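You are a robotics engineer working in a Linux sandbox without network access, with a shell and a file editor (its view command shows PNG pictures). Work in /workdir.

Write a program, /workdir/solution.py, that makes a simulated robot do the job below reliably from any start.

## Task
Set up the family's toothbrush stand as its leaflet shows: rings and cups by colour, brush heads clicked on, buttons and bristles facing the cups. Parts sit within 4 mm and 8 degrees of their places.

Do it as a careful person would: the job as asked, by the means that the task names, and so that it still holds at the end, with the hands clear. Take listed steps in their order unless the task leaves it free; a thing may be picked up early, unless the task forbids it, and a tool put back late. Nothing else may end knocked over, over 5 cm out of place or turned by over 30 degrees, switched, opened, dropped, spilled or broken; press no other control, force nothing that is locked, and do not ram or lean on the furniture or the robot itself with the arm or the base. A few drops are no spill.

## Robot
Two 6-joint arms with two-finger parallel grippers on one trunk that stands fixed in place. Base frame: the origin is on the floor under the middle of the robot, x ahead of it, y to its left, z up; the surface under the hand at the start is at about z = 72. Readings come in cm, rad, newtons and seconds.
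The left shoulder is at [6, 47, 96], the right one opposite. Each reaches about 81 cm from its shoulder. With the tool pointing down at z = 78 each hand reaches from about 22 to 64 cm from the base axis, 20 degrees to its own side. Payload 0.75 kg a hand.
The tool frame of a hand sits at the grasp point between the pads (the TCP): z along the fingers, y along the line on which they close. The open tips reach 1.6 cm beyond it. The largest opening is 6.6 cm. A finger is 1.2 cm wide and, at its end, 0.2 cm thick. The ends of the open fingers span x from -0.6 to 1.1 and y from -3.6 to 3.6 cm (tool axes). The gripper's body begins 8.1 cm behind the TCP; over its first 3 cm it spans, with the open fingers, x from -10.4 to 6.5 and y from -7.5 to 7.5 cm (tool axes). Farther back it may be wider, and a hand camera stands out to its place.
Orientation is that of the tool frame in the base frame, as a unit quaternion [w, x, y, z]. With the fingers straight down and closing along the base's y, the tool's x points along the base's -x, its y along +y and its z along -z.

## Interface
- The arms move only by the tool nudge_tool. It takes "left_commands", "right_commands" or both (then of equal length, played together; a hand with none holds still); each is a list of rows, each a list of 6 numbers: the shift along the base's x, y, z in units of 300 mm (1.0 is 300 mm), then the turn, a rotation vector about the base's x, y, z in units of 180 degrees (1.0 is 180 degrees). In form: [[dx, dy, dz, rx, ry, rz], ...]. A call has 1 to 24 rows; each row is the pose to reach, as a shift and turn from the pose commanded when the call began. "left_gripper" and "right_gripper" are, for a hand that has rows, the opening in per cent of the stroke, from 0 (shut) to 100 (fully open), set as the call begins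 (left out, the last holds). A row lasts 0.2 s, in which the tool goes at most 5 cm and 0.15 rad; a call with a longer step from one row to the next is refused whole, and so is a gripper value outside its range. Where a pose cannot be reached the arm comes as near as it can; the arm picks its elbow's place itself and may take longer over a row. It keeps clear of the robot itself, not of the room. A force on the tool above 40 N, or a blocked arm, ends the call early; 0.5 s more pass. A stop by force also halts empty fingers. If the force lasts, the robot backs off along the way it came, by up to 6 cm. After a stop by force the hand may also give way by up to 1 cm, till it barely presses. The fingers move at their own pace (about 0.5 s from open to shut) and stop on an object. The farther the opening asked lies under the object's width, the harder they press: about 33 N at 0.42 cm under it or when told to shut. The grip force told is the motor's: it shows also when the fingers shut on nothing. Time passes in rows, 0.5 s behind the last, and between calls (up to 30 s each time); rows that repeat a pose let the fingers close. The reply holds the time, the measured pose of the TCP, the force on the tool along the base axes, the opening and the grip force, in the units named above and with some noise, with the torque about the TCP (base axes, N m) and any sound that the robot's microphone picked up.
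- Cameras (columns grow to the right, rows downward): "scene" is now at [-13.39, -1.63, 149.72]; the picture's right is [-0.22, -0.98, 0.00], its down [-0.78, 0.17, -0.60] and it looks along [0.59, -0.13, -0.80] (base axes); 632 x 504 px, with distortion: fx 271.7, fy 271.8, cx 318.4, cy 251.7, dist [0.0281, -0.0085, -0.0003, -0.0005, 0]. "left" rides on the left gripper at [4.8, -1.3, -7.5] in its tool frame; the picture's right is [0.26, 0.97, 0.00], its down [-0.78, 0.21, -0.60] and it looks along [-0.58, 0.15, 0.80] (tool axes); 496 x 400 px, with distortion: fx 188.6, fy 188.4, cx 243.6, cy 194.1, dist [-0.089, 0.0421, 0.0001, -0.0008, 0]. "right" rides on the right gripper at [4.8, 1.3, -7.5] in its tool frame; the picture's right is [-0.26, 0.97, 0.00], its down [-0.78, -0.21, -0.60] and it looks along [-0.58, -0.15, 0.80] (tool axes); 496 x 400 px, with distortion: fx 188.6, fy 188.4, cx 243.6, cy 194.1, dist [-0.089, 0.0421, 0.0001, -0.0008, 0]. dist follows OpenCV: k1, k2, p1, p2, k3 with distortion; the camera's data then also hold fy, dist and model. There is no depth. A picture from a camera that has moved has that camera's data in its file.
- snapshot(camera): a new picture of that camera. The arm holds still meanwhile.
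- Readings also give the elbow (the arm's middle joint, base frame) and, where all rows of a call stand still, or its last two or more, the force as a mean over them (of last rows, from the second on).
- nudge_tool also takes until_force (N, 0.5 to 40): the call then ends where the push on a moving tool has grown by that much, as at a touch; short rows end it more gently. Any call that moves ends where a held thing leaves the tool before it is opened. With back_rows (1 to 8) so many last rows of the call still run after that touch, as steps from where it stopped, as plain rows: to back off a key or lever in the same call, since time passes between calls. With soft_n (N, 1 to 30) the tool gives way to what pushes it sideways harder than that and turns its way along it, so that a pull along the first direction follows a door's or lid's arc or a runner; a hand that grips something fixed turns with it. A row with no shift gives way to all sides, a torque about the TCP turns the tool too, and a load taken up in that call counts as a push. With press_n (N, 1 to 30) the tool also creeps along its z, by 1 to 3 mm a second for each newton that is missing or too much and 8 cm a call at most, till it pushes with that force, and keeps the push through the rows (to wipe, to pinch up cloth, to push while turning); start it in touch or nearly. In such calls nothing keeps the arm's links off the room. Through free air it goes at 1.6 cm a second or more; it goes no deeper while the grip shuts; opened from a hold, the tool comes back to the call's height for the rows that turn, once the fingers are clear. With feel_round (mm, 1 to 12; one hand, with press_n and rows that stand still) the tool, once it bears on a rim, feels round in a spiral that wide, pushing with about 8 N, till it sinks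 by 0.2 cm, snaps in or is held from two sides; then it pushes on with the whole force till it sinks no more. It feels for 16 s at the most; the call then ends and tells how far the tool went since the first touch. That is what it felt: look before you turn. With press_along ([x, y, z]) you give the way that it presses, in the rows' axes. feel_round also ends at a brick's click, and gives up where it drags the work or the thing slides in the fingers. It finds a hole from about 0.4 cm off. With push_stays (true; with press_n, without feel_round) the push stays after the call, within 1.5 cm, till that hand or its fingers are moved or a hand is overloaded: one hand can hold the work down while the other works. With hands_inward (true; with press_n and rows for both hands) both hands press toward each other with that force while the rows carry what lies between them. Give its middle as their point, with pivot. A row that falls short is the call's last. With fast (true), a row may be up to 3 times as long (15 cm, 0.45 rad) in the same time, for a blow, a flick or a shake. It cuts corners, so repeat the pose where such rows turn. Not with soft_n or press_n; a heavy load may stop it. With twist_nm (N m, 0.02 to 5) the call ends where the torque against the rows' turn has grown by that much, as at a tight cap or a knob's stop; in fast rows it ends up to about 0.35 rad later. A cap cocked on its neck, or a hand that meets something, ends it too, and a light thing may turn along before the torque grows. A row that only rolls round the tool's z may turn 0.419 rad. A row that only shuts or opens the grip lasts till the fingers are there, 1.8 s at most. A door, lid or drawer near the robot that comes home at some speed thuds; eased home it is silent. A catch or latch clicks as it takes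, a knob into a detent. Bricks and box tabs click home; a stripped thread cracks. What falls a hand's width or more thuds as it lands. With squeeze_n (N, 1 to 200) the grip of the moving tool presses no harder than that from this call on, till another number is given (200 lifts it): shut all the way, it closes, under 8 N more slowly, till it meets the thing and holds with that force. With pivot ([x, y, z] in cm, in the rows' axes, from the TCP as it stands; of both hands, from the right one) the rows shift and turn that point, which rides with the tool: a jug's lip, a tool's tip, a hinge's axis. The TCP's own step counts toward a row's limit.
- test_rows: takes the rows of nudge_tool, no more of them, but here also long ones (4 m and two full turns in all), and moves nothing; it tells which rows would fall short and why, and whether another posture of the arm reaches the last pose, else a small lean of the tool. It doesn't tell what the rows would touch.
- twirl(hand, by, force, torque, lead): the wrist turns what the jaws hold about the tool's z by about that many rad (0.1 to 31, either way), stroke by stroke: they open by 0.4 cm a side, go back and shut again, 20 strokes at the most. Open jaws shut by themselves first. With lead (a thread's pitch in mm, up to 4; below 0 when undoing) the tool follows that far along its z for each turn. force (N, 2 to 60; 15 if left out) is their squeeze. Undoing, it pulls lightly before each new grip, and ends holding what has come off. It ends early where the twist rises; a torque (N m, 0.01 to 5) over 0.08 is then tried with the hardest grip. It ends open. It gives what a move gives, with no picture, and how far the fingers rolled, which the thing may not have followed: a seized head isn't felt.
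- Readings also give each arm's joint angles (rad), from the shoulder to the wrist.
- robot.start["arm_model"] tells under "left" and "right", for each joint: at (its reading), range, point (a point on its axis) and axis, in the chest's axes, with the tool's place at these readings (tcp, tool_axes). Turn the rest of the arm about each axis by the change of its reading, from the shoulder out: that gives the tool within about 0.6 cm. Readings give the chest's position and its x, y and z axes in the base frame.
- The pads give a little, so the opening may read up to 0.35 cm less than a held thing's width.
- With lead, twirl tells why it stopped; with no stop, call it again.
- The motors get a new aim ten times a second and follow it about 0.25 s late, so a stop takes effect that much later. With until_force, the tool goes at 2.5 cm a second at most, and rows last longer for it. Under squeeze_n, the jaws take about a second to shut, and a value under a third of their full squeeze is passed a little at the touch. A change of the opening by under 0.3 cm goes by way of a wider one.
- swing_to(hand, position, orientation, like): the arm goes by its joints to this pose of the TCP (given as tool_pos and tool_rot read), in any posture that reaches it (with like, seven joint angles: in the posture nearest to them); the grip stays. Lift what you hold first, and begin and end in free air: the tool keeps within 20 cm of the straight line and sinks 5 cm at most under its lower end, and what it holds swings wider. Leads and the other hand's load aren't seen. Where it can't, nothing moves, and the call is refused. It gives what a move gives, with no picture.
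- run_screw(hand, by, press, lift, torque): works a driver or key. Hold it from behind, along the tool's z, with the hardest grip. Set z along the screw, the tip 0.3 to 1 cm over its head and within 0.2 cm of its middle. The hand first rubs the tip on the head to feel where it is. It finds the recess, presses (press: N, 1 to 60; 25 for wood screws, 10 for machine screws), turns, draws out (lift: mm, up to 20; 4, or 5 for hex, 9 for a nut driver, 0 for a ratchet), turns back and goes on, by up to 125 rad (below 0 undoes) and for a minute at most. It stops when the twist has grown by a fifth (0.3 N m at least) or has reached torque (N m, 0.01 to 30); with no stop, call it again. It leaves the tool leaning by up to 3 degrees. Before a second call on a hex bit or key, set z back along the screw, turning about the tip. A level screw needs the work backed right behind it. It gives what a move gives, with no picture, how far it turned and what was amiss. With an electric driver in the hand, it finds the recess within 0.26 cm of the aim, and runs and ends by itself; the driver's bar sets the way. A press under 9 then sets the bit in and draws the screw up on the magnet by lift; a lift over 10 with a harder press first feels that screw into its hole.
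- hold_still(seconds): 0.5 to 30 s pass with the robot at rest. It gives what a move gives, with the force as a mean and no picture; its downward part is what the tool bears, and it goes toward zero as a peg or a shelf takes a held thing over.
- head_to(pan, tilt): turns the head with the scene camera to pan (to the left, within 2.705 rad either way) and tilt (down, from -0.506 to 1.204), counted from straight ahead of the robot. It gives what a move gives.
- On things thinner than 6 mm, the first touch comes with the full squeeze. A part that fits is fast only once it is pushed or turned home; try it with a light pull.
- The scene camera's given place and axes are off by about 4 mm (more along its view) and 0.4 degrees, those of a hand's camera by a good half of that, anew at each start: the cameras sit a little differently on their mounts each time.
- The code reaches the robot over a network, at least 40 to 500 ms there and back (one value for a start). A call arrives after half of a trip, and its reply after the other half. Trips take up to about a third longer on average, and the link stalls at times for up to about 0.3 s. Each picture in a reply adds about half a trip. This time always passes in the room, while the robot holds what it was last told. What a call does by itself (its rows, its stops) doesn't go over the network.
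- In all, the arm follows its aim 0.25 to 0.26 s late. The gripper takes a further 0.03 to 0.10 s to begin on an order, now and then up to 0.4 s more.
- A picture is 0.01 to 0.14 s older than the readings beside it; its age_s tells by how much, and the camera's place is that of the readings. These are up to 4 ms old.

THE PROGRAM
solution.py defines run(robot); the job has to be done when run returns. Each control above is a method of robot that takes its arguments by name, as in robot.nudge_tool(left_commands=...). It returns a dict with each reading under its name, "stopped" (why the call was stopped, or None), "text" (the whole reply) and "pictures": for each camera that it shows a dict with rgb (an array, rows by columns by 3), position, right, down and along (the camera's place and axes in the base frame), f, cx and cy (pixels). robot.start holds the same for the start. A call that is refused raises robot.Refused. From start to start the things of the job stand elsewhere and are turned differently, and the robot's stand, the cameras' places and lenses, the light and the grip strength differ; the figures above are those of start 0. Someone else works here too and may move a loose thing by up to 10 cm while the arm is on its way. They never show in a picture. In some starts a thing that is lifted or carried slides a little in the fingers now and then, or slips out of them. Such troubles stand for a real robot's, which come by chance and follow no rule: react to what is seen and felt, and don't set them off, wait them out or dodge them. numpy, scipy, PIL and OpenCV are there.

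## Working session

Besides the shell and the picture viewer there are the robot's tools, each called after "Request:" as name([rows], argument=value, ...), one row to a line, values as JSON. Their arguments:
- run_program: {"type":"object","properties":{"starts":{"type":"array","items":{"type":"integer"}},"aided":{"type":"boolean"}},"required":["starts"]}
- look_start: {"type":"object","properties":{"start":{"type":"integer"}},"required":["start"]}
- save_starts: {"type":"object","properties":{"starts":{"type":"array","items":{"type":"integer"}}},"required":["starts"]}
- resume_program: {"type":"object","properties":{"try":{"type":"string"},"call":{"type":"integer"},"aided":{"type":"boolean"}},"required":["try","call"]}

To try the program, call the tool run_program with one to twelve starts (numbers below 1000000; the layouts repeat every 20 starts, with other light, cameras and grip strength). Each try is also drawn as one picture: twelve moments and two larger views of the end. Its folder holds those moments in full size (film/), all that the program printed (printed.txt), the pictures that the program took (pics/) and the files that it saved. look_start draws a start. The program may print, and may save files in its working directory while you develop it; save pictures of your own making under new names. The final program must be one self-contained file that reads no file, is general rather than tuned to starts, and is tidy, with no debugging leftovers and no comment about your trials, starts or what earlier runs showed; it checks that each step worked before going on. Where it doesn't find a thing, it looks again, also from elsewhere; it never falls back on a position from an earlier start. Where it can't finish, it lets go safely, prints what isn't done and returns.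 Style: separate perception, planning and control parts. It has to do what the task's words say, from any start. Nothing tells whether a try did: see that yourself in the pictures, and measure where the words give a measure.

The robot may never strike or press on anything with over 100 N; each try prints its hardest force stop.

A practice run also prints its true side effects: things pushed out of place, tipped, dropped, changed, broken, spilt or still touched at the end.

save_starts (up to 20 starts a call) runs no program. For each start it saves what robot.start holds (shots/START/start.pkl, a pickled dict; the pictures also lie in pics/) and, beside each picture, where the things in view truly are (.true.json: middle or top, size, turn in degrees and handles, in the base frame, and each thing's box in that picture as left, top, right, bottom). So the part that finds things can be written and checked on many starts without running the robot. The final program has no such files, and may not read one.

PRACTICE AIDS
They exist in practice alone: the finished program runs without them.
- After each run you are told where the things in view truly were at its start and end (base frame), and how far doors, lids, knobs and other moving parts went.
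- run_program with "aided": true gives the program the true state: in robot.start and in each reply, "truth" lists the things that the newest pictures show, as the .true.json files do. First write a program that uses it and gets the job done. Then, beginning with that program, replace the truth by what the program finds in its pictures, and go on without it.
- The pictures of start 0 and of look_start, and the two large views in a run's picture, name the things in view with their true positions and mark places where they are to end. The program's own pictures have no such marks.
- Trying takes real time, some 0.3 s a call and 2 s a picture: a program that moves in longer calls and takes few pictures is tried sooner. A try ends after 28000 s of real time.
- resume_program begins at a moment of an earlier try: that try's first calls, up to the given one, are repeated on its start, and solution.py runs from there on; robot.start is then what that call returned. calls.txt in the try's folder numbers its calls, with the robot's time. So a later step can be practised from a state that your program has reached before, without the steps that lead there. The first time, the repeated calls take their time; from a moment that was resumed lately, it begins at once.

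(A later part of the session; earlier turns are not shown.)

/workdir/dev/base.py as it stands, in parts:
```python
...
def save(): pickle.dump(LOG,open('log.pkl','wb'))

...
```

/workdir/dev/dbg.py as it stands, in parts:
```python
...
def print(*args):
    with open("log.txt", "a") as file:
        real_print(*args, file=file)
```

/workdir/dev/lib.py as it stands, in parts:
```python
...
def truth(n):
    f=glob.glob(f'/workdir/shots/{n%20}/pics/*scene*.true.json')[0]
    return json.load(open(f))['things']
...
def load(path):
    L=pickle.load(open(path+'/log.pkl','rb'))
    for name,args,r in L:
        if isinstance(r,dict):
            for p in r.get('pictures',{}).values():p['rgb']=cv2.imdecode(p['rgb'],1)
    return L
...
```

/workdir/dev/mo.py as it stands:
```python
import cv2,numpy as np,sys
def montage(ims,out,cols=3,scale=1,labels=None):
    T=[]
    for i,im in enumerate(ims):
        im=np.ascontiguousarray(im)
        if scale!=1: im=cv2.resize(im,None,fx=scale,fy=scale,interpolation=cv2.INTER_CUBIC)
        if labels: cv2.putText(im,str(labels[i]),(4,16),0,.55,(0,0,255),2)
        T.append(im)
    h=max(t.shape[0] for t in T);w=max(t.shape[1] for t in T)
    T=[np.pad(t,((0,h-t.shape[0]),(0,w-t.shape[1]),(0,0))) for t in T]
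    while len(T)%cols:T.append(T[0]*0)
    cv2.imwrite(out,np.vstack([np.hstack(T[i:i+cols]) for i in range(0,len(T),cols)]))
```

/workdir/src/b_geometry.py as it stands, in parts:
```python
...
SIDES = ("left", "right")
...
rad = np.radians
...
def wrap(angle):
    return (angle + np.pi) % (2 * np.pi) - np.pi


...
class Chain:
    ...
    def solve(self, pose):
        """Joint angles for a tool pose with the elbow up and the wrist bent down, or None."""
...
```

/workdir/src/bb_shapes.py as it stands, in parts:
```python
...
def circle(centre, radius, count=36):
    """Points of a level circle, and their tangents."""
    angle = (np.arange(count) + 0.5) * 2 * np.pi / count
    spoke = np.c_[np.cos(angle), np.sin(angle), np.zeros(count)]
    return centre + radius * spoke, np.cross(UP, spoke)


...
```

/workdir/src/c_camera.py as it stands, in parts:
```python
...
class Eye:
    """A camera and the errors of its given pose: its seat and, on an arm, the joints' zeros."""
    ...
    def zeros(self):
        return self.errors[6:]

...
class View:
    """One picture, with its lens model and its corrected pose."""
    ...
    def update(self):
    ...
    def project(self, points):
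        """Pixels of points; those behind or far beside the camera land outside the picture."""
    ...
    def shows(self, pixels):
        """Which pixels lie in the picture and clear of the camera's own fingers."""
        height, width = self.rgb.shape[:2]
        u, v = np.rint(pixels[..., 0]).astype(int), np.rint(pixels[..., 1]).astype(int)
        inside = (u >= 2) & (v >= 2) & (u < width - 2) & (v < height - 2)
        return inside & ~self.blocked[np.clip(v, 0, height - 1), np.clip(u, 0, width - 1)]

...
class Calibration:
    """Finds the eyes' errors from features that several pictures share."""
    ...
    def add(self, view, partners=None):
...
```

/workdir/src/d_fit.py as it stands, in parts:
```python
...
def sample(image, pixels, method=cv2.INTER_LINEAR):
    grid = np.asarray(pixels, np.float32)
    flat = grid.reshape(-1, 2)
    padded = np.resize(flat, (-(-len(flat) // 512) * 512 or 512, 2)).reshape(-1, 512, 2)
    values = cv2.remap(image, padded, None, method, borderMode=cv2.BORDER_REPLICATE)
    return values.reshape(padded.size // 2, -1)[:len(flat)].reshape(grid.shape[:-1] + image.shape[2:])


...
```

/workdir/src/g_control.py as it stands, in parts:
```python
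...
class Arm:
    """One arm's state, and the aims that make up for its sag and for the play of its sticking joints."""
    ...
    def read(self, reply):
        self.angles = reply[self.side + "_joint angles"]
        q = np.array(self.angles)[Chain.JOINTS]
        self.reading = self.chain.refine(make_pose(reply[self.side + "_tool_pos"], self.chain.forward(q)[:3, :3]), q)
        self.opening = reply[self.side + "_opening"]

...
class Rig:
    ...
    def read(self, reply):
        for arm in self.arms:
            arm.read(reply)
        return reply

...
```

Request:
run_program(starts=[1,3,5,7,9,13,14,17])

```text
start 1: the program ran to its end; ended at 48 s after 36 calls; force stops 0; side effects: none; picture: runs/011_start1/film.png
truly, at the start (base frame, cm): toothbrush handle middle [57.5, 22.0, 80.1], turned -65.0 degrees; blue name ring middle [34.4, -4.9, 73.3], turned -125.0 degrees; blue rinsing cup middle [42.5, -23.5, 76.8], turned -90.0 degrees; toothbrush handle middle [57.5, -20.5, 80.1], turned -130.0 degrees; pink name ring middle [29.7, 8.5, 73.3], turned -126.0 degrees; pink rinsing cup middle [30.4, 22.8, 76.8], turned -71.0 degrees; toothbrush handle middle [52.0, 27.2, 80.1], turned -105.0 degrees; green name ring middle [28.8, -9.5, 73.3], turned -170.0 degrees; green rinsing cup middle [44.9, 25.0, 76.8], turned -26.0 degrees; toothbrush handle middle [52.0, -25.2, 80.1], turned -35.0 degrees; yellow name ring middle [34.0, 3.2, 73.3], turned -37.0 degrees; yellow rinsing cup middle [31.3, -20.0, 76.8], turned 98.0 degrees; orange toothpaste tube middle [47.9, -33.9, 78.3], turned 92.0 degrees; brush head middle [38.3, 11.6, 76.7], turned -120.0 degrees; brush head middle [38.3, 4.4, 76.7], turned -70.0 degrees; brush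 head middle [38.4, -2.7, 76.7], turned -40.0 degrees
truly, at the end (base frame, cm): toothbrush handle middle [57.5, 22.0, 80.1], turned -65.0 degrees; blue name ring middle [34.4, -4.9, 73.3], turned -125.0 degrees; blue rinsing cup middle [42.5, -23.5, 76.8], turned -90.0 degrees; toothbrush handle middle [57.5, -20.5, 80.1], turned -130.0 degrees; pink name ring middle [29.7, 8.5, 73.3], turned -126.0 degrees; pink rinsing cup middle [30.4, 22.8, 76.8], turned -71.0 degrees; toothbrush handle middle [52.0, 27.2, 80.1], turned -105.0 degrees; green name ring middle [28.8, -9.5, 73.3], turned -170.0 degrees; green rinsing cup middle [44.9, 25.0, 76.8], turned -26.0 degrees; toothbrush handle middle [52.0, -25.2, 80.1], turned -35.0 degrees; yellow name ring middle [34.0, 3.2, 73.3], turned -37.0 degrees; yellow rinsing cup middle [31.3, -20.0, 76.8], turned 98.0 degrees; orange toothpaste tube middle [47.9, -33.9, 78.3], turned 92.0 degrees; brush head middle [38.3, 11.6, 76.7], turned -120.0 degrees; brush head middle [38.3, 4.4, 76.7], turned -70.0 degrees; brush head middle [38.4, -2.7, 76.7], turned -40.0 degrees

start 3: the program ran to its end; ended at 63 s after 36 calls; force stops 0; side effects: none; picture: runs/011_start3/film.png
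truly, at the start (base frame, cm): toothbrush handle middle [57.5, 27.0, 80.1], turned -65.0 degrees; blue name ring middle [28.3, 3.9, 73.3], turned 24.0 degrees; blue rinsing cup middle [44.0, -18.7, 76.8], turned -84.0 degrees; toothbrush handle middle [57.5, -15.5, 80.1], turned -130.0 degrees; pink name ring middle [26.6, 18.8, 72.4], turned -128.0 degrees; pink rinsing cup middle [30.5, 27.0, 76.8], turned -46.0 degrees; toothbrush handle middle [52.0, 32.2, 80.1], turned -105.0 degrees; green name ring middle [27.0, -1.1, 72.9], turned 71.0 degrees; green rinsing cup middle [41.5, 30.5, 76.8], turned -90.0 degrees; toothbrush handle middle [52.0, -20.2, 80.1], turned -35.0 degrees; yellow name ring middle [28.6, 9.7, 73.3], turned 147.0 degrees; yellow rinsing cup middle [29.4, -11.3, 76.8], turned 122.0 degrees; orange toothpaste tube middle [45.9, -33.8, 78.3], turned -150.0 degrees; brush head middle [38.3, 16.6, 76.7], turned -120.0 degrees; brush head middle [38.3, 9.4, 76.7], turned -70.0 degrees; brush head middle [38.4, 2.3, 76.7], turned -40.0 degrees
truly, at the end (base frame, cm): toothbrush handle middle [57.5, 27.0, 80.1], turned -65.0 degrees; blue name ring middle [28.3, 3.9, 73.3], turned 24.0 degrees; blue rinsing cup middle [44.0, -18.7, 76.8], turned -84.0 degrees; toothbrush handle middle [57.5, -15.5, 80.1], turned -130.0 degrees; pink name ring middle [26.6, 18.8, 72.4], turned -128.0 degrees; pink rinsing cup middle [30.5, 27.0, 76.8], turned -46.0 degrees; toothbrush handle middle [52.0, 32.2, 80.1], turned -105.0 degrees; green name ring middle [27.0, -1.1, 72.9], turned 71.0 degrees; green rinsing cup middle [41.5, 30.5, 76.8], turned -90.0 degrees; toothbrush handle middle [52.0, -20.2, 80.1], turned -35.0 degrees; yellow name ring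 middle [28.6, 9.7, 73.3], turned 147.0 degrees; yellow rinsing cup middle [29.4, -11.3, 76.8], turned 122.0 degrees; orange toothpaste tube middle [45.9, -33.8, 78.3], turned -150.0 degrees; brush head middle [38.3, 16.6, 76.7], turned -120.0 degrees; brush head middle [38.3, 9.4, 76.7], turned -70.0 degrees; brush head middle [38.4, 2.3, 76.7], turned -40.0 degrees

start 5: the program ran to its end; ended at 45 s after 36 calls; force stops 0; side effects: none; picture: runs/011_start5/film.png
truly, at the start (base frame, cm): toothbrush handle middle [62.5, 12.0, 80.1], turned -65.0 degrees; blue name ring middle [31.6, -12.7, 72.4], turned 71.0 degrees; blue rinsing cup middle [54.0, -46.9, 75.9], turned -64.0 degrees; toothbrush handle middle [62.5, -30.5, 80.1], turned -130.0 degrees; pink name ring middle [33.6, 2.9, 73.3], turned -159.0 degrees; pink rinsing cup middle [35.3, 13.4, 76.8], turned 124.0 degrees; toothbrush handle middle [57.0, 17.2, 80.1], turned -105.0 degrees; green name ring middle [39.0, -16.1, 73.3], turned -104.0 degrees; green rinsing cup middle [46.5, 15.5, 76.8], turned -90.0 degrees; toothbrush handle middle [57.0, -35.2, 80.1], turned -35.0 degrees; yellow name ring middle [30.9, -3.5, 72.4], turned -123.0 degrees; yellow rinsing cup middle [34.7, -24.1, 76.8], turned -10.0 degrees; orange toothpaste tube middle [48.9, -30.8, 79.2], turned 107.0 degrees; brush head middle [43.3, 1.6, 76.7], turned -120.0 degrees; brush head middle [43.3, -5.6, 76.7], turned -70.0 degrees; brush head middle [43.4, -12.7, 76.7], turned -40.0 degrees
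truly, at the end (base frame, cm): toothbrush handle middle [62.5, 12.0, 80.1], turned -65.0 degrees; blue name ring middle [31.6, -12.7, 72.4], turned 71.0 degrees; blue rinsing cup middle [54.0, -46.9, 75.9], turned -64.0 degrees; toothbrush handle middle [62.5, -30.5, 80.1], turned -130.0 degrees; pink name ring middle [33.6, 2.9, 73.3], turned -159.0 degrees; pink rinsing cup middle [35.3, 13.4, 76.8], turned 124.0 degrees; toothbrush handle middle [57.0, 17.2, 80.1], turned -105.0 degrees; green name ring middle [39.0, -16.1, 73.3], turned -104.0 degrees; green rinsing cup middle [46.5, 15.5, 76.8], turned -90.0 degrees; toothbrush handle middle [57.0, -35.2, 80.1], turned -35.0 degrees; yellow name ring middle [30.9, -3.5, 72.4], turned -123.0 degrees; yellow rinsing cup middle [34.7, -24.1, 76.8], turned -10.0 degrees; orange toothpaste tube middle [48.9, -30.8, 79.2], turned 107.0 degrees; brush head middle [43.3, 1.6, 76.7], turned -120.0 degrees; brush head middle [43.3, -5.6, 76.7], turned -70.0 degrees; brush head middle [43.4, -12.7, 76.7], turned -40.0 degrees

start 7: the program ran to its end; ended at 50 s after 36 calls; force stops 0; side effects: none; picture: runs/011_start7/film.png
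truly, at the start (base frame, cm): toothbrush handle middle [62.5, 27.0, 80.1], turned -65.0 degrees; blue name ring middle [31.4, 5.3, 72.4], turned -58.0 degrees; blue rinsing cup middle [50.5, -20.2, 76.8], turned 174.0 degrees; toothbrush handle middle [62.5, -15.5, 80.1], turned -130.0 degrees; pink name ring middle [39.1, 13.4, 73.3], turned 39.0 degrees; pink rinsing cup middle [37.5, 23.5, 76.8], turned -90.0 degrees; toothbrush handle middle [57.0, 32.2, 80.1], turned -105.0 degrees; green name ring middle [30.9, -7.6, 72.4], turned -65.0 degrees; green rinsing cup middle [45.8, 25.1, 76.8], turned -163.0 degrees; toothbrush handle middle [57.0, -20.2, 80.1], turned -35.0 degrees; yellow name ring middle [36.5, 9.0, 73.3], turned -90.0 degrees; yellow rinsing cup middle [33.4, -17.8, 76.8], turned 90.0 degrees; orange toothpaste tube middle [41.8, -20.8, 79.2], turned 135.0 degrees; brush head middle [43.3, 16.6, 76.7], turned -120.0 degrees; brush head middle [43.3, 9.4, 76.7], turned -70.0 degrees; brush head middle [43.4, 2.3, 76.7], turned -40.0 degrees
truly, at the end (base frame, cm): toothbrush handle middle [62.5, 27.0, 80.1], turned -65.0 degrees; blue name ring middle [31.4, 5.3, 72.4], turned -58.0 degrees; blue rinsing cup middle [50.5, -20.2, 76.8], turned 174.0 degrees; toothbrush handle middle [62.5, -15.5, 80.1], turned -130.0 degrees; pink name ring middle [39.1, 13.4, 73.3], turned 39.0 degrees; pink rinsing cup middle [37.5, 23.5, 76.8], turned -90.0 degrees; toothbrush handle middle [57.0, 32.2, 80.1], turned -105.0 degrees; green name ring middle [30.9, -7.6, 72.4], turned -65.0 degrees; green rinsing cup middle [45.8, 25.1, 76.8], turned -163.0 degrees; toothbrush handle middle [57.0, -20.2, 80.1], turned -35.0 degrees; yellow name ring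 middle [36.5, 9.0, 73.3], turned -90.0 degrees; yellow rinsing cup middle [33.4, -17.8, 76.8], turned 90.0 degrees; orange toothpaste tube middle [41.8, -20.8, 79.2], turned 135.0 degrees; brush head middle [43.3, 16.6, 76.7], turned -120.0 degrees; brush head middle [43.3, 9.4, 76.7], turned -70.0 degrees; brush head middle [43.4, 2.3, 76.7], turned -40.0 degrees

start 9: the program ran to its end; ended at 47 s after 36 calls; force stops 0; side effects: none; picture: runs/011_start9/film.png
truly, at the start (base frame, cm): toothbrush handle middle [62.5, 17.0, 80.1], turned -65.0 degrees; blue name ring middle [36.5, -7.0, 73.3], turned -90.0 degrees; blue rinsing cup middle [49.9, -28.9, 76.8], turned 74.0 degrees; toothbrush handle middle [62.5, -25.5, 80.1], turned -130.0 degrees; pink name ring middle [32.0, 3.5, 72.9], turned 166.0 degrees; pink rinsing cup middle [35.3, 14.3, 76.8], turned 75.0 degrees; toothbrush handle middle [57.0, 22.2, 80.1], turned -105.0 degrees; green name ring middle [36.5, -13.0, 73.3], turned -90.0 degrees; green rinsing cup middle [40.8, 24.3, 76.8], turned -88.0 degrees; toothbrush handle middle [57.0, -30.2, 80.1], turned -35.0 degrees; yellow name ring middle [32.5, -2.8, 73.0], turned 156.0 degrees; yellow rinsing cup middle [35.5, -19.4, 76.8], turned -175.0 degrees; orange toothpaste tube middle [34.3, -31.1, 79.2], turned -17.0 degrees; brush head middle [43.3, 6.6, 76.7], turned -120.0 degrees; brush head middle [43.3, -0.6, 76.7], turned -70.0 degrees; brush head middle [43.4, -7.7, 76.7], turned -40.0 degrees
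truly, at the end (base frame, cm): toothbrush handle middle [62.5, 17.0, 80.1], turned -65.0 degrees; blue name ring middle [36.5, -7.0, 73.3], turned -90.0 degrees; blue rinsing cup middle [49.9, -28.9, 76.8], turned 74.0 degrees; toothbrush handle middle [62.5, -25.5, 80.1], turned -130.0 degrees; pink name ring middle [32.0, 3.5, 72.9], turned 166.0 degrees; pink rinsing cup middle [35.3, 14.3, 76.8], turned 75.0 degrees; toothbrush handle middle [57.0, 22.2, 80.1], turned -105.0 degrees; green name ring middle [36.5, -13.0, 73.3], turned -90.0 degrees; green rinsing cup middle [40.8, 24.3, 76.8], turned -88.0 degrees; toothbrush handle middle [57.0, -30.2, 80.1], turned -35.0 degrees; yellow name ring middle [32.5, -2.8, 73.0], turned 156.0 degrees; yellow rinsing cup middle [35.5, -19.4, 76.8], turned -175.0 degrees; orange toothpaste tube middle [34.3, -31.1, 79.2], turned -17.0 degrees; brush head middle [43.3, 6.6, 76.7], turned -120.0 degrees; brush head middle [43.3, -0.6, 76.7], turned -70.0 degrees; brush head middle [43.4, -7.7, 76.7], turned -40.0 degrees

start 13: the program ran to its end; ended at 53 s after 36 calls; force stops 0; side effects: none; picture: runs/011_start13/film.png
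truly, at the start (base frame, cm): toothbrush handle middle [57.5, 32.0, 80.1], turned -65.0 degrees; blue name ring middle [32.3, 2.6, 73.3], turned 87.0 degrees; blue rinsing cup middle [44.2, -24.6, 74.6], turned -174.0 degrees; toothbrush handle middle [57.5, -10.5, 80.1], turned -130.0 degrees; pink name ring middle [28.6, 19.8, 73.3], turned 163.0 degrees; pink rinsing cup middle [30.8, 28.8, 76.8], turned -79.0 degrees; toothbrush handle middle [52.0, 37.2, 80.1], turned -105.0 degrees; green name ring middle [26.8, -2.3, 72.4], turned 11.0 degrees; green rinsing cup middle [43.9, 38.5, 76.8], turned -125.0 degrees; toothbrush handle middle [52.0, -15.2, 80.1], turned -35.0 degrees; yellow name ring middle [31.5, 14.0, 73.3], turned -90.0 degrees; yellow rinsing cup middle [33.0, -6.5, 76.8], turned -90.0 degrees; orange toothpaste tube middle [35.9, -14.3, 79.2], turned 108.0 degrees; brush head middle [38.3, 21.6, 76.7], turned -120.0 degrees; brush head middle [38.3, 14.4, 76.7], turned -70.0 degrees; brush head middle [38.4, 7.3, 76.7], turned -40.0 degrees
truly, at the end (base frame, cm): toothbrush handle middle [57.5, 32.0, 80.1], turned -65.0 degrees; blue name ring middle [32.3, 2.6, 73.3], turned 87.0 degrees; blue rinsing cup middle [44.2, -24.6, 74.6], turned -174.0 degrees; toothbrush handle middle [57.5, -10.5, 80.1], turned -130.0 degrees; pink name ring middle [28.6, 19.8, 73.3], turned 163.0 degrees; pink rinsing cup middle [30.8, 28.8, 76.8], turned -79.0 degrees; toothbrush handle middle [52.0, 37.2, 80.1], turned -105.0 degrees; green name ring middle [26.8, -2.3, 72.4], turned 11.0 degrees; green rinsing cup middle [43.9, 38.5, 76.8], turned -125.0 degrees; toothbrush handle middle [52.0, -15.2, 80.1], turned -35.0 degrees; yellow name ring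 middle [31.5, 14.0, 73.3], turned -90.0 degrees; yellow rinsing cup middle [33.0, -6.5, 76.8], turned -90.0 degrees; orange toothpaste tube middle [35.9, -14.3, 79.2], turned 108.0 degrees; brush head middle [38.3, 21.6, 76.7], turned -120.0 degrees; brush head middle [38.3, 14.4, 76.7], turned -70.0 degrees; brush head middle [38.4, 7.3, 76.7], turned -40.0 degrees

start 14: the program ran to its end; ended at 53 s after 36 calls; force stops 0; side effects: none; picture: runs/011_start14/film.png
truly, at the start (base frame, cm): toothbrush handle middle [57.5, 27.0, 80.1], turned -65.0 degrees; blue name ring middle [25.8, 5.9, 72.4], turned 81.0 degrees; blue rinsing cup middle [41.5, -15.5, 76.8], turned 125.0 degrees; toothbrush handle middle [57.5, -15.5, 80.1], turned -130.0 degrees; pink name ring middle [26.4, 17.3, 72.4], turned -145.0 degrees; pink rinsing cup middle [32.5, 23.5, 76.8], turned -90.0 degrees; toothbrush handle middle [52.0, 32.2, 80.1], turned -105.0 degrees; green name ring middle [34.7, -2.2, 73.3], turned 175.0 degrees; green rinsing cup middle [42.0, 27.9, 76.8], turned -33.0 degrees; toothbrush handle middle [52.0, -20.2, 80.1], turned -35.0 degrees; yellow name ring middle [33.2, 10.8, 73.3], turned -177.0 degrees; yellow rinsing cup middle [32.7, -9.4, 76.8], turned 176.0 degrees; orange toothpaste tube middle [71.5, -19.8, 73.0], turned 89.0 degrees; brush head middle [38.3, 16.6, 76.7], turned -120.0 degrees; brush head middle [38.3, 9.4, 76.7], turned -70.0 degrees; brush head middle [38.4, 2.3, 76.7], turned -40.0 degrees
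truly, at the end (base frame, cm): toothbrush handle middle [57.5, 27.0, 80.1], turned -65.0 degrees; blue name ring middle [25.8, 5.9, 72.4], turned 81.0 degrees; blue rinsing cup middle [41.5, -15.5, 76.8], turned 125.0 degrees; toothbrush handle middle [57.5, -15.5, 80.1], turned -130.0 degrees; pink name ring middle [26.4, 17.3, 72.4], turned -145.0 degrees; pink rinsing cup middle [32.5, 23.5, 76.8], turned -90.0 degrees; toothbrush handle middle [52.0, 32.2, 80.1], turned -105.0 degrees; green name ring middle [34.7, -2.2, 73.3], turned 175.0 degrees; green rinsing cup middle [42.0, 27.9, 76.8], turned -33.0 degrees; toothbrush handle middle [52.0, -20.2, 80.1], turned -35.0 degrees; yellow name ring middle [33.2, 10.8, 73.3], turned -177.0 degrees; yellow rinsing cup middle [32.7, -9.4, 76.8], turned 176.0 degrees; orange toothpaste tube middle [71.5, -19.8, 73.0], turned 89.0 degrees; brush head middle [38.3, 16.6, 76.7], turned -120.0 degrees; brush head middle [38.3, 9.4, 76.7], turned -70.0 degrees; brush head middle [38.4, 2.3, 76.7], turned -40.0 degrees

start 17: the program ran to its end; ended at 56 s after 36 calls; force stops 0; side effects: none; picture: runs/011_start17/film.png
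truly, at the start (base frame, cm): toothbrush handle middle [57.5, 17.0, 80.1], turned -65.0 degrees; blue name ring middle [33.6, -8.0, 73.3], turned 132.0 degrees; blue rinsing cup middle [43.3, -31.7, 76.8], turned -115.0 degrees; toothbrush handle middle [57.5, -25.5, 80.1], turned -130.0 degrees; pink name ring middle [26.1, 16.4, 72.4], turned -91.0 degrees; pink rinsing cup middle [32.5, 13.5, 76.8], turned -90.0 degrees; toothbrush handle middle [52.0, 22.2, 80.1], turned -105.0 degrees; green name ring middle [33.1, -14.1, 73.3], turned -59.0 degrees; green rinsing cup middle [45.9, 24.4, 76.8], turned -85.0 degrees; toothbrush handle middle [52.0, -30.2, 80.1], turned -35.0 degrees; yellow name ring middle [29.5, -2.3, 73.3], turned -61.0 degrees; yellow rinsing cup middle [34.5, -21.5, 76.8], turned 165.0 degrees; orange toothpaste tube middle [31.1, -38.5, 78.3], turned 174.0 degrees; brush head middle [38.3, 6.6, 76.7], turned -120.0 degrees; brush head middle [38.3, -0.6, 76.7], turned -70.0 degrees; brush head middle [38.4, -7.7, 76.7], turned -40.0 degrees
truly, at the end (base frame, cm): toothbrush handle middle [57.5, 17.0, 80.1], turned -65.0 degrees; blue name ring middle [33.6, -8.0, 73.3], turned 132.0 degrees; blue rinsing cup middle [43.3, -31.7, 76.8], turned -115.0 degrees; toothbrush handle middle [57.5, -25.5, 80.1], turned -130.0 degrees; pink name ring middle [26.1, 16.4, 72.4], turned -91.0 degrees; pink rinsing cup middle [32.5, 13.5, 76.8], turned -90.0 degrees; toothbrush handle middle [52.0, 22.2, 80.1], turned -105.0 degrees; green name ring middle [33.1, -14.1, 73.3], turned -59.0 degrees; green rinsing cup middle [45.9, 24.4, 76.8], turned -85.0 degrees; toothbrush handle middle [52.0, -30.2, 80.1], turned -35.0 degrees; yellow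 name ring middle [29.5, -2.3, 73.3], turned -61.0 degrees; yellow rinsing cup middle [34.5, -21.5, 76.8], turned 165.0 degrees; orange toothpaste tube middle [31.1, -38.5, 78.3], turned 174.0 degrees; brush head middle [38.3, 6.6, 76.7], turned -120.0 degrees; brush head middle [38.3, -0.6, 76.7], turned -70.0 degrees; brush head middle [38.4, -7.7, 76.7], turned -40.0 degrees
```

```bash
cd /workdir && export OMP_NUM_THREADS=1 OPENBLAS_NUM_THREADS=1 && cat runs/011_start1/log.txt; cat >> dev/lib.py <<'E'
def calibrated(path,upto=None):
    L=load(path);st=L[0][2];arms={s:Arm(s,st) for s in SIDES};head=Eye(st['pictures']['scene']);V=[]
    for name,args,r in L[1:upto]:
        if not isinstance(r,dict):continue
        if name=='snapshot':
            s=args['camera'];p=r['pictures'][s]
            v=View(p,head) if s=='scene' else View(p,arms[s].eye,arms[s].reading,arms[s].opening);v.side=s;V.append(v)
        else:
            for a in arms.values():a.read(r)
    import os
    eyes=[arms['left'].eye,arms['right'].eye,head]
    if os.path.exists(path+'/cal.npy'):
        e=np.load(path+'/cal.npy')
        for eye,x in zip(eyes,np.split(e,[12,24])):eye.errors=x
        for v in V:v.update()
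    else:
        c=Calibration(eyes)
        for v in V[:19]:c.add(v)
        print(c.solve());np.save(path+'/cal.npy',np.concatenate([e.errors for e in eyes]))
        for v in V:v.update()
    return st,arms,V
E
cat > dev/t22.py <<'E'
exec(open('/workdir/dev/lib.py').read())
ims=[]
for n in (1,3,5,7,9,13,14,17):
    t=time.time();st,arms,V=calibrated(f'runs/011_start{n}');print(n,time.time()-t,[a.eye.zeros for a in arms.values()])
    ims+=[V[8].rgb[::-1,::-1,::-1][150:],V[9].rgb[::-1,::-1,::-1][150:]]
montage(ims,'pics/a.png',4,.8)
E
python3 dev/t22.py
```

```text
l  -2.2  -0.3  -2.3 |   0.9   0.4   2.3   1.9   0.8   1.5
r  -0.8   1.3  -0.4 |   1.8   1.0  -0.8  -1.7   0.8   3.7
l  -1.1   0.8   1.1 |   0.9  -2.4   4.9   1.0   0.3  -1.8
r   0.4   0.0   0.5 |   0.9   1.1  -1.3   1.5   0.6  -0.2
l   1.3   1.3  -0.3 |   0.1  -2.1   4.7  -5.9  -0.8   7.6
r   1.5  -0.4   0.3 |  -0.1   1.8  -2.5   0.4  -0.3   1.8
l  -0.0  -0.7  -0.2 |   0.1  -0.6   2.2  -2.8   0.8   4.1
r  -0.9  -1.3  -1.9 |   0.9   2.8  -0.5  -1.5   1.2   5.3
l   0.5  -1.9  -2.2 |  -0.1   3.5   0.9  -0.3  -1.6   3.1
r   0.1   0.0  -0.3 |   0.1   3.4  -0.6  -0.5   1.6   5.7
l   0.7  -0.4   2.3 |   0.3   3.1  -2.5  -1.1  -1.6   2.6
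r   1.2  -0.1   0.5 |  -1.7   4.4  -2.6   1.2   1.8  -0.6
l  -1.7   0.8   1.4 |  -1.5  -0.5  -0.3   1.7  -0.3  -4.2
r  -0.8  -0.4   2.4 |  -0.9  -0.9  -0.1  -0.7  -0.4  -0.4
l  -1.2  -0.3  -1.8 |  -0.8   2.2   0.3   2.7   1.2  -2.6
r  -0.9   0.8  -1.1 |   0.2   1.3  -0.1   0.3   0.7   0.6
4 3.99
2 2.02
1 0.98
0 0.02
3 3.01
6.6 6.59
{<__main__.Eye object at 0x7f295eb5fb60>: 1677, <__main__.Eye object at 0x7f295e63dd10>: 1140, <__main__.Eye object at 0x7f295e63de50>: 302}
1 3.9322052001953125 [array([-0.036, -0.   , -0.   ,  0.056,  0.022,  0.006]), array([ 0.012, -0.   , -0.002, -0.001, -0.046,  0.024])]
{<__main__.Eye object at 0x7f295e645350>: 1849, <__main__.Eye object at 0x7f295e6456e0>: 2163, <__main__.Eye object at 0x7f295e36c290>: 511}
3 4.317312002182007 [array([ 0.006,  0.005, -0.011, -0.041,  0.031, -0.04 ]), array([ 0.014, -0.007,  0.016, -0.013, -0.048,  0.028])]
{<__main__.Eye object at 0x7f2972660e20>: 2142, <__main__.Eye object at 0x7f295e33cc00>: 2295, <__main__.Eye object at 0x7f295e5fae50>: 693}
5 4.454138517379761 [array([-0.01 , -0.008, -0.002,  0.039,  0.013, -0.054]), array([-0.021, -0.004, -0.012,  0.043,  0.051,  0.091])]
{<__main__.Eye object at 0x7f295e5fad50>: 1704, <__main__.Eye object at 0x7f295eb76f30>: 1263, <__main__.Eye object at 0x7f295eb77110>: 271}
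7 4.060106039047241 [array([-0.009, -0.004, -0.002, -0.008,  0.01 , -0.027]), array([-0.003, -0.005, -0.002,  0.036, -0.04 ,  0.071])]
{<__main__.Eye object at 0x7f29726eef90>: 2085, <__main__.Eye object at 0x7f295e62a350>: 2031, <__main__.Eye object at 0x7f295e5df040>: 543}
9 3.743124008178711 [array([-0.028,  0.005,  0.   ,  0.024,  0.043, -0.018]), array([ 0.008,  0.   ,  0.009,  0.033, -0.066, -0.059])]
{<__main__.Eye object at 0x7f295e651cd0>: 1851, <__main__.Eye object at 0x7f295e651d90>: 1079, <__main__.Eye object at 0x7f295eb7b800>: 430}
13 3.7343974113464355 [array([-0.01 , -0.003,  0.001,  0.038, -0.007, -0.052]), array([ 0.007,  0.   , -0.006, -0.033,  0.018,  0.024])]
{<__main__.Eye object at 0x7f295eb7be30>: 2035, <__main__.Eye object at 0x7f2972693c50>: 1430, <__main__.Eye object at 0x7f295e38d950>: 299}
14 3.9948387145996094 [array([ 0.016, -0.   ,  0.004, -0.05 , -0.035,  0.026]), array([-0.008,  0.001, -0.003,  0.024, -0.02 ,  0.032])]
{<__main__.Eye object at 0x7f297275a9f0>: 1556, <__main__.Eye object at 0x7f2970179ad0>: 1887, <__main__.Eye object at 0x7f295e382450>: 455}
17 6.036885023117065 [array([-0.006,  0.003, -0.004,  0.004, -0.006,  0.006]), array([ 0.009, -0.001,  0.004, -0.009, -0.051,  0.029])]
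```

View /workdir/pics/a.png

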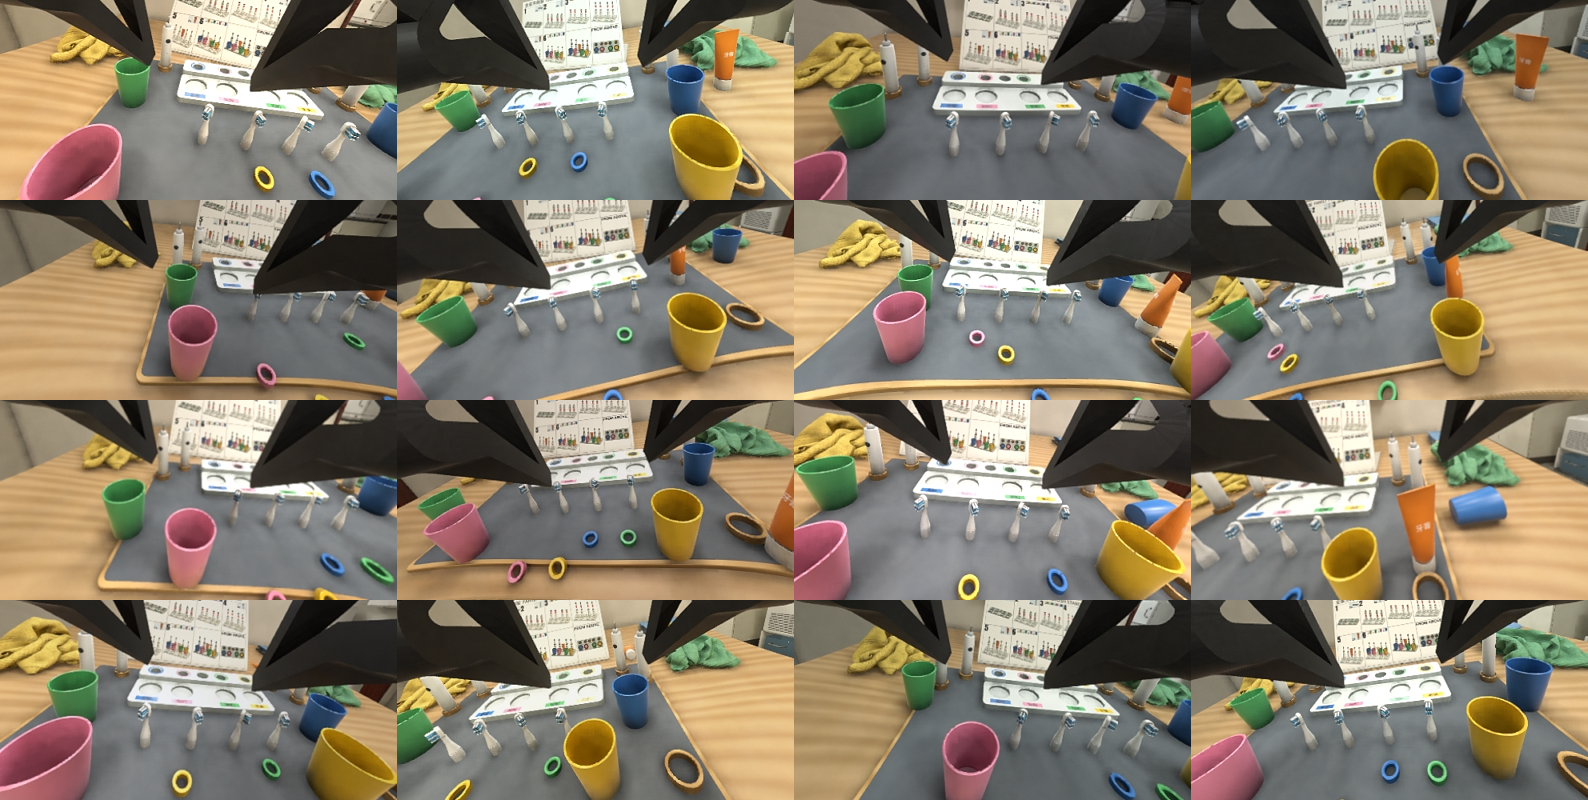

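```bash
cd /workdir && export OMP_NUM_THREADS=1 OPENBLAS_NUM_THREADS=1 && cat > dev/t23.py <<'E'
exec(open('/workdir/dev/lib.py').read())
acc={}
for n in (1,3,5,7,9,13,14,17):
    st,arms,V=calibrated(f'runs/011_start{n}');T=truth(n)
    off=np.array(T[0]['centre'])-[57.5,22,80.1]
    off=np.array([t['centre'] for t in T if 'handle' in t['name']]).mean(0)-[54.75,.875,80.1];off[2]=0
    g=lambda xs,ys,z:np.array([[x,y,z] for x in xs for y in ys])
    S={'mat':g(np.arange(40,46,1.),np.arange(-10,12,1.),72.9)+off,'stand':g([53.7],np.arange(-12,14,.5),74.2)+off,'wood':g(np.arange(62,66,1.),np.r_[-18:-14,16:20],72)+off}
    for t in T:
        c=np.array(t['centre']);nm=t['name']
        if 'handle' in nm:k='handle';P=c+g([-.5,.5],[-.5,.5],0)[:,None]+np.array([[0,0,z] for z in (-4,-3,-2,-1,0,3)])
        elif 'head' in nm:k='head';P=c+[.3,0,0]+g([0],[0],0)[:,None]+np.array([[0,0,z] for z in (-3.3,-3,-2.5,-2)])
        elif 'cup' in nm:k=nm.split()[0];P=c+g([-1,0,1],[-1,0,1],0)
        elif 'tube' in nm:k='orange';P=c+g([-.3,.3],[-.3,.3],0)
        else:k=nm.split()[0]+'ring';P=circle(c,.93,12)[0]
        S[k]=np.vstack([S.get(k,np.zeros((0,3))),P.reshape(-1,3)])
    for side in ('left','right','scene'):
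        W=[v for v in V if v.side==side];M=[]
        def cols(v,P):
            u=v.project(P);return sample(v.rgb.astype(np.float32),u[v.shows(u)])
        M=[np.median(cols(v,S['mat']),0) for v in W if len(cols(v,S['mat']))>50]
        m=np.median(M,0)
        print(n,side,m.round(0),'per view',[int(x[1]) for x in M],'stand',np.median(np.vstack([cols(v,S['stand']) for v in W]),0).round(0))
        if side!='scene':
          for k,P in S.items():acc.setdefault(k,[]).append(np.vstack([cols(v,P) for v in W])*[108,113,118]/m)
for k,c in acc.items():
    c=np.vstack(c).astype(np.float32);h=cv2.cvtColor(c[None]/255,cv2.COLOR_RGB2HSV)[0]
    print('%-11s'%k,'H',np.percentile(h[:,0],[10,25,50,75,90]).round(),'S',np.percentile(h[:,1],[10,25,50,75,90]).round(2),'V',np.percentile(h[:,2],[10,25,50,75,90]).round(2),'r/b',np.percentile(np.log(c[:,0]/(c[:,2]+1)),[10,25,50,75,90]).round(2))
E
python3 dev/t23.py
```

```text
1 left [128. 129. 125.] per view [129, 112, 143, 125, 139] stand [218. 216. 201.]
1 right [125. 136. 138.] per view [130, 136, 139, 124, 144] stand [234. 246. 242.]
1 scene [121. 126. 125.] per view [126] stand [216. 220. 212.]
3 left [110. 114. 117.] per view [120, 106, 107, 111, 129, 116] stand [210. 213. 206.]
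3 right [102. 109. 115.] per view [110, 98, 107, 116] stand [189. 198. 195.]
3 scene [91. 93. 96.] per view [93] stand [178. 178. 172.]
5 left [109. 112. 113.] per view [100, 115, 113, 110] stand [200. 203. 193.]
5 right [112. 116. 119.] per view [114, 112, 111, 131, 121, 118] stand [218. 223. 215.]
5 scene [117. 120. 123.] per view [120] stand [225. 228. 221.]
7 left [134. 142. 144.] per view [143, 127, 141, 142, 136] stand [242. 247. 240.]
7 right [126. 132. 134.] per view [126, 131, 129, 135, 148] stand [227. 230. 222.]
7 scene [141. 141. 142.] per view [140] stand [249. 245. 237.]
9 left [129. 133. 134.] per view [132, 120, 125, 133, 132] stand [222. 223. 213.]
9 right [112. 114. 115.] per view [118, 99, 113, 106, 115] stand [206. 206. 197.]
9 scene [115. 119. 124.] per view [119] stand [225. 228. 224.]
13 left [139. 140. 143.] per view [124, 144, 149, 136] stand [225. 224. 215.]
13 right [133. 135. 135.] per view [135, 129, 135, 144] stand [244. 243. 229.]
13 scene [143. 151. 158.] per view [150] stand [255. 255. 255.]
14 left [118. 122. 124.] per view [115, 95, 117, 125, 130, 126] stand [210. 211. 204.]
14 right [121. 124. 120.] per view [117, 115, 129, 132] stand [218. 219. 205.]
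14 scene [133. 133. 132.] per view [133] stand [239. 235. 225.]
17 left [107. 115. 117.] per view [116, 104, 110, 114, 120] stand [204. 212. 201.]
17 right [118. 125. 126.] per view [116, 120, 124, 128, 133] stand [237. 243. 229.]
17 scene [109. 115. 117.] per view [115] stand [209. 216. 206.]
mat         H [197. 207. 210. 213. 215.] S [0.06 0.08 0.08 0.09 0.1 ] V [0.41 0.43 0.46 0.49 0.54] r/b [-0.11 -0.1  -0.1  -0.09 -0.03]
stand       H [ 98. 112. 136. 172. 210.] S [0.02 0.02 0.03 0.03 0.04] V [0.61 0.72 0.79 0.84 0.88] r/b [-0.04 -0.02 -0.01 -0.    0.01]
wood        H [ 32.  33.  34.  58. 210.] S [0.03 0.08 0.23 0.37 0.4 ] V [0.43 0.59 0.71 0.79 0.86] r/b [-0.06  0.03  0.24  0.45  0.5 ]
handle      H [33. 36. 41. 46. 54.] S [0.05 0.07 0.09 0.14 0.21] V [0.47 0.54 0.61 0.67 0.73] r/b [0.04 0.06 0.09 0.13 0.21]
bluering    H [211. 214. 215. 217. 218.] S [0.12 0.25 0.46 0.57 0.64] V [0.26 0.33 0.45 0.64 0.75] r/b [-1.05 -0.85 -0.61 -0.24 -0.11]
blue        H [212. 213. 214. 216. 219.] S [0.38 0.48 0.57 0.63 0.66] V [0.27 0.32 0.37 0.44 0.63] r/b [-1.08 -0.99 -0.85 -0.66 -0.49]
pinkring    H [ 14. 297. 340. 345. 351.] S [0.13 0.23 0.3  0.37 0.45] V [0.36 0.43 0.61 0.76 0.84] r/b [0.04 0.16 0.26 0.37 0.49]
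pink        H [343. 345. 347. 349. 352.] S [0.3  0.41 0.43 0.53 0.6 ] V [0.27 0.34 0.49 0.6  0.65] r/b [0.25 0.36 0.42 0.53 0.6 ]
greenring   H [ 42. 108. 131. 137. 176.] S [0.09 0.24 0.33 0.42 0.55] V [0.24 0.29 0.42 0.6  0.74] r/b [-0.16 -0.12 -0.1   0.07  0.41]
green       H [121. 126. 128. 130. 131.] S [0.37 0.44 0.47 0.49 0.66] V [0.18 0.31 0.4  0.45 0.5 ] r/b [-0.28 -0.17 -0.13 -0.09 -0.  ]
yellowring  H [39. 43. 47. 51. 57.] S [0.12 0.39 0.53 0.67 0.8 ] V [0.3  0.37 0.53 0.75 0.86] r/b [0.11 0.48 0.75 1.09 1.56]
yellow      H [36. 40. 42. 44. 45.] S [0.46 0.68 0.79 0.83 0.95] V [0.31 0.39 0.51 0.59 0.64] r/b [0.6  1.13 1.53 1.73 2.74]
orange      H [25. 26. 26. 28. 30.] S [0.49 0.67 0.78 0.81 0.83] V [0.54 0.61 0.69 0.75 0.8 ] r/b [0.67 1.09 1.47 1.65 1.72]
head        H [ 32.  37.  41.  51. 201.] S [0.02 0.04 0.06 0.07 0.09] V [0.4  0.47 0.54 0.61 0.67] r/b [-0.04  0.02  0.04  0.06  0.08]
```

```bash
cd /workdir && export OMP_NUM_THREADS=1 OPENBLAS_NUM_THREADS=1 && cat > dev/t24.py <<'E'
exec(open('/workdir/dev/lib.py').read())
eyes,V,W=pickle.load(open('dev/cal0.pkl','rb'))
C=[]
for v in V+W:
    v.__dict__.pop('blocked',None)
    for (x,y),yaw in (((38.55,11.85),-120),((38.55,4.65),-70),((38.55,-2.55),-40)):
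        c=np.array([x,y,79.]);u=v.project(c[None]);d=np.linalg.norm(v.position-c)
        if v.shows(u)[0] and d<17:
            e=v.position-c;az=np.degrees(wrap(np.arctan2(e[1],e[0])-rad(yaw-90)))
            C.append((d,az,np.degrees(np.arcsin(e[2]/d)),v,u[0]))
C.sort(key=lambda t:t[0]);C=sorted(C[:18],key=lambda t:t[1]);ims=[]
for d,az,el,v,u in C:
    k=250/(5.5*188/d);M=np.array([[-k,0,125+k*u[0]],[0,-k,110+k*u[1]]])
    ims.append(cv2.warpAffine(v.rgb[...,::-1].copy(),M,(250,250),flags=cv2.INTER_CUBIC))
montage(ims,'pics/a.png',6,1,['d%.0f az%.0f el%.0f'%c[:3] for c in C])
E
python3 dev/t24.py
```

```text
(no output)
```

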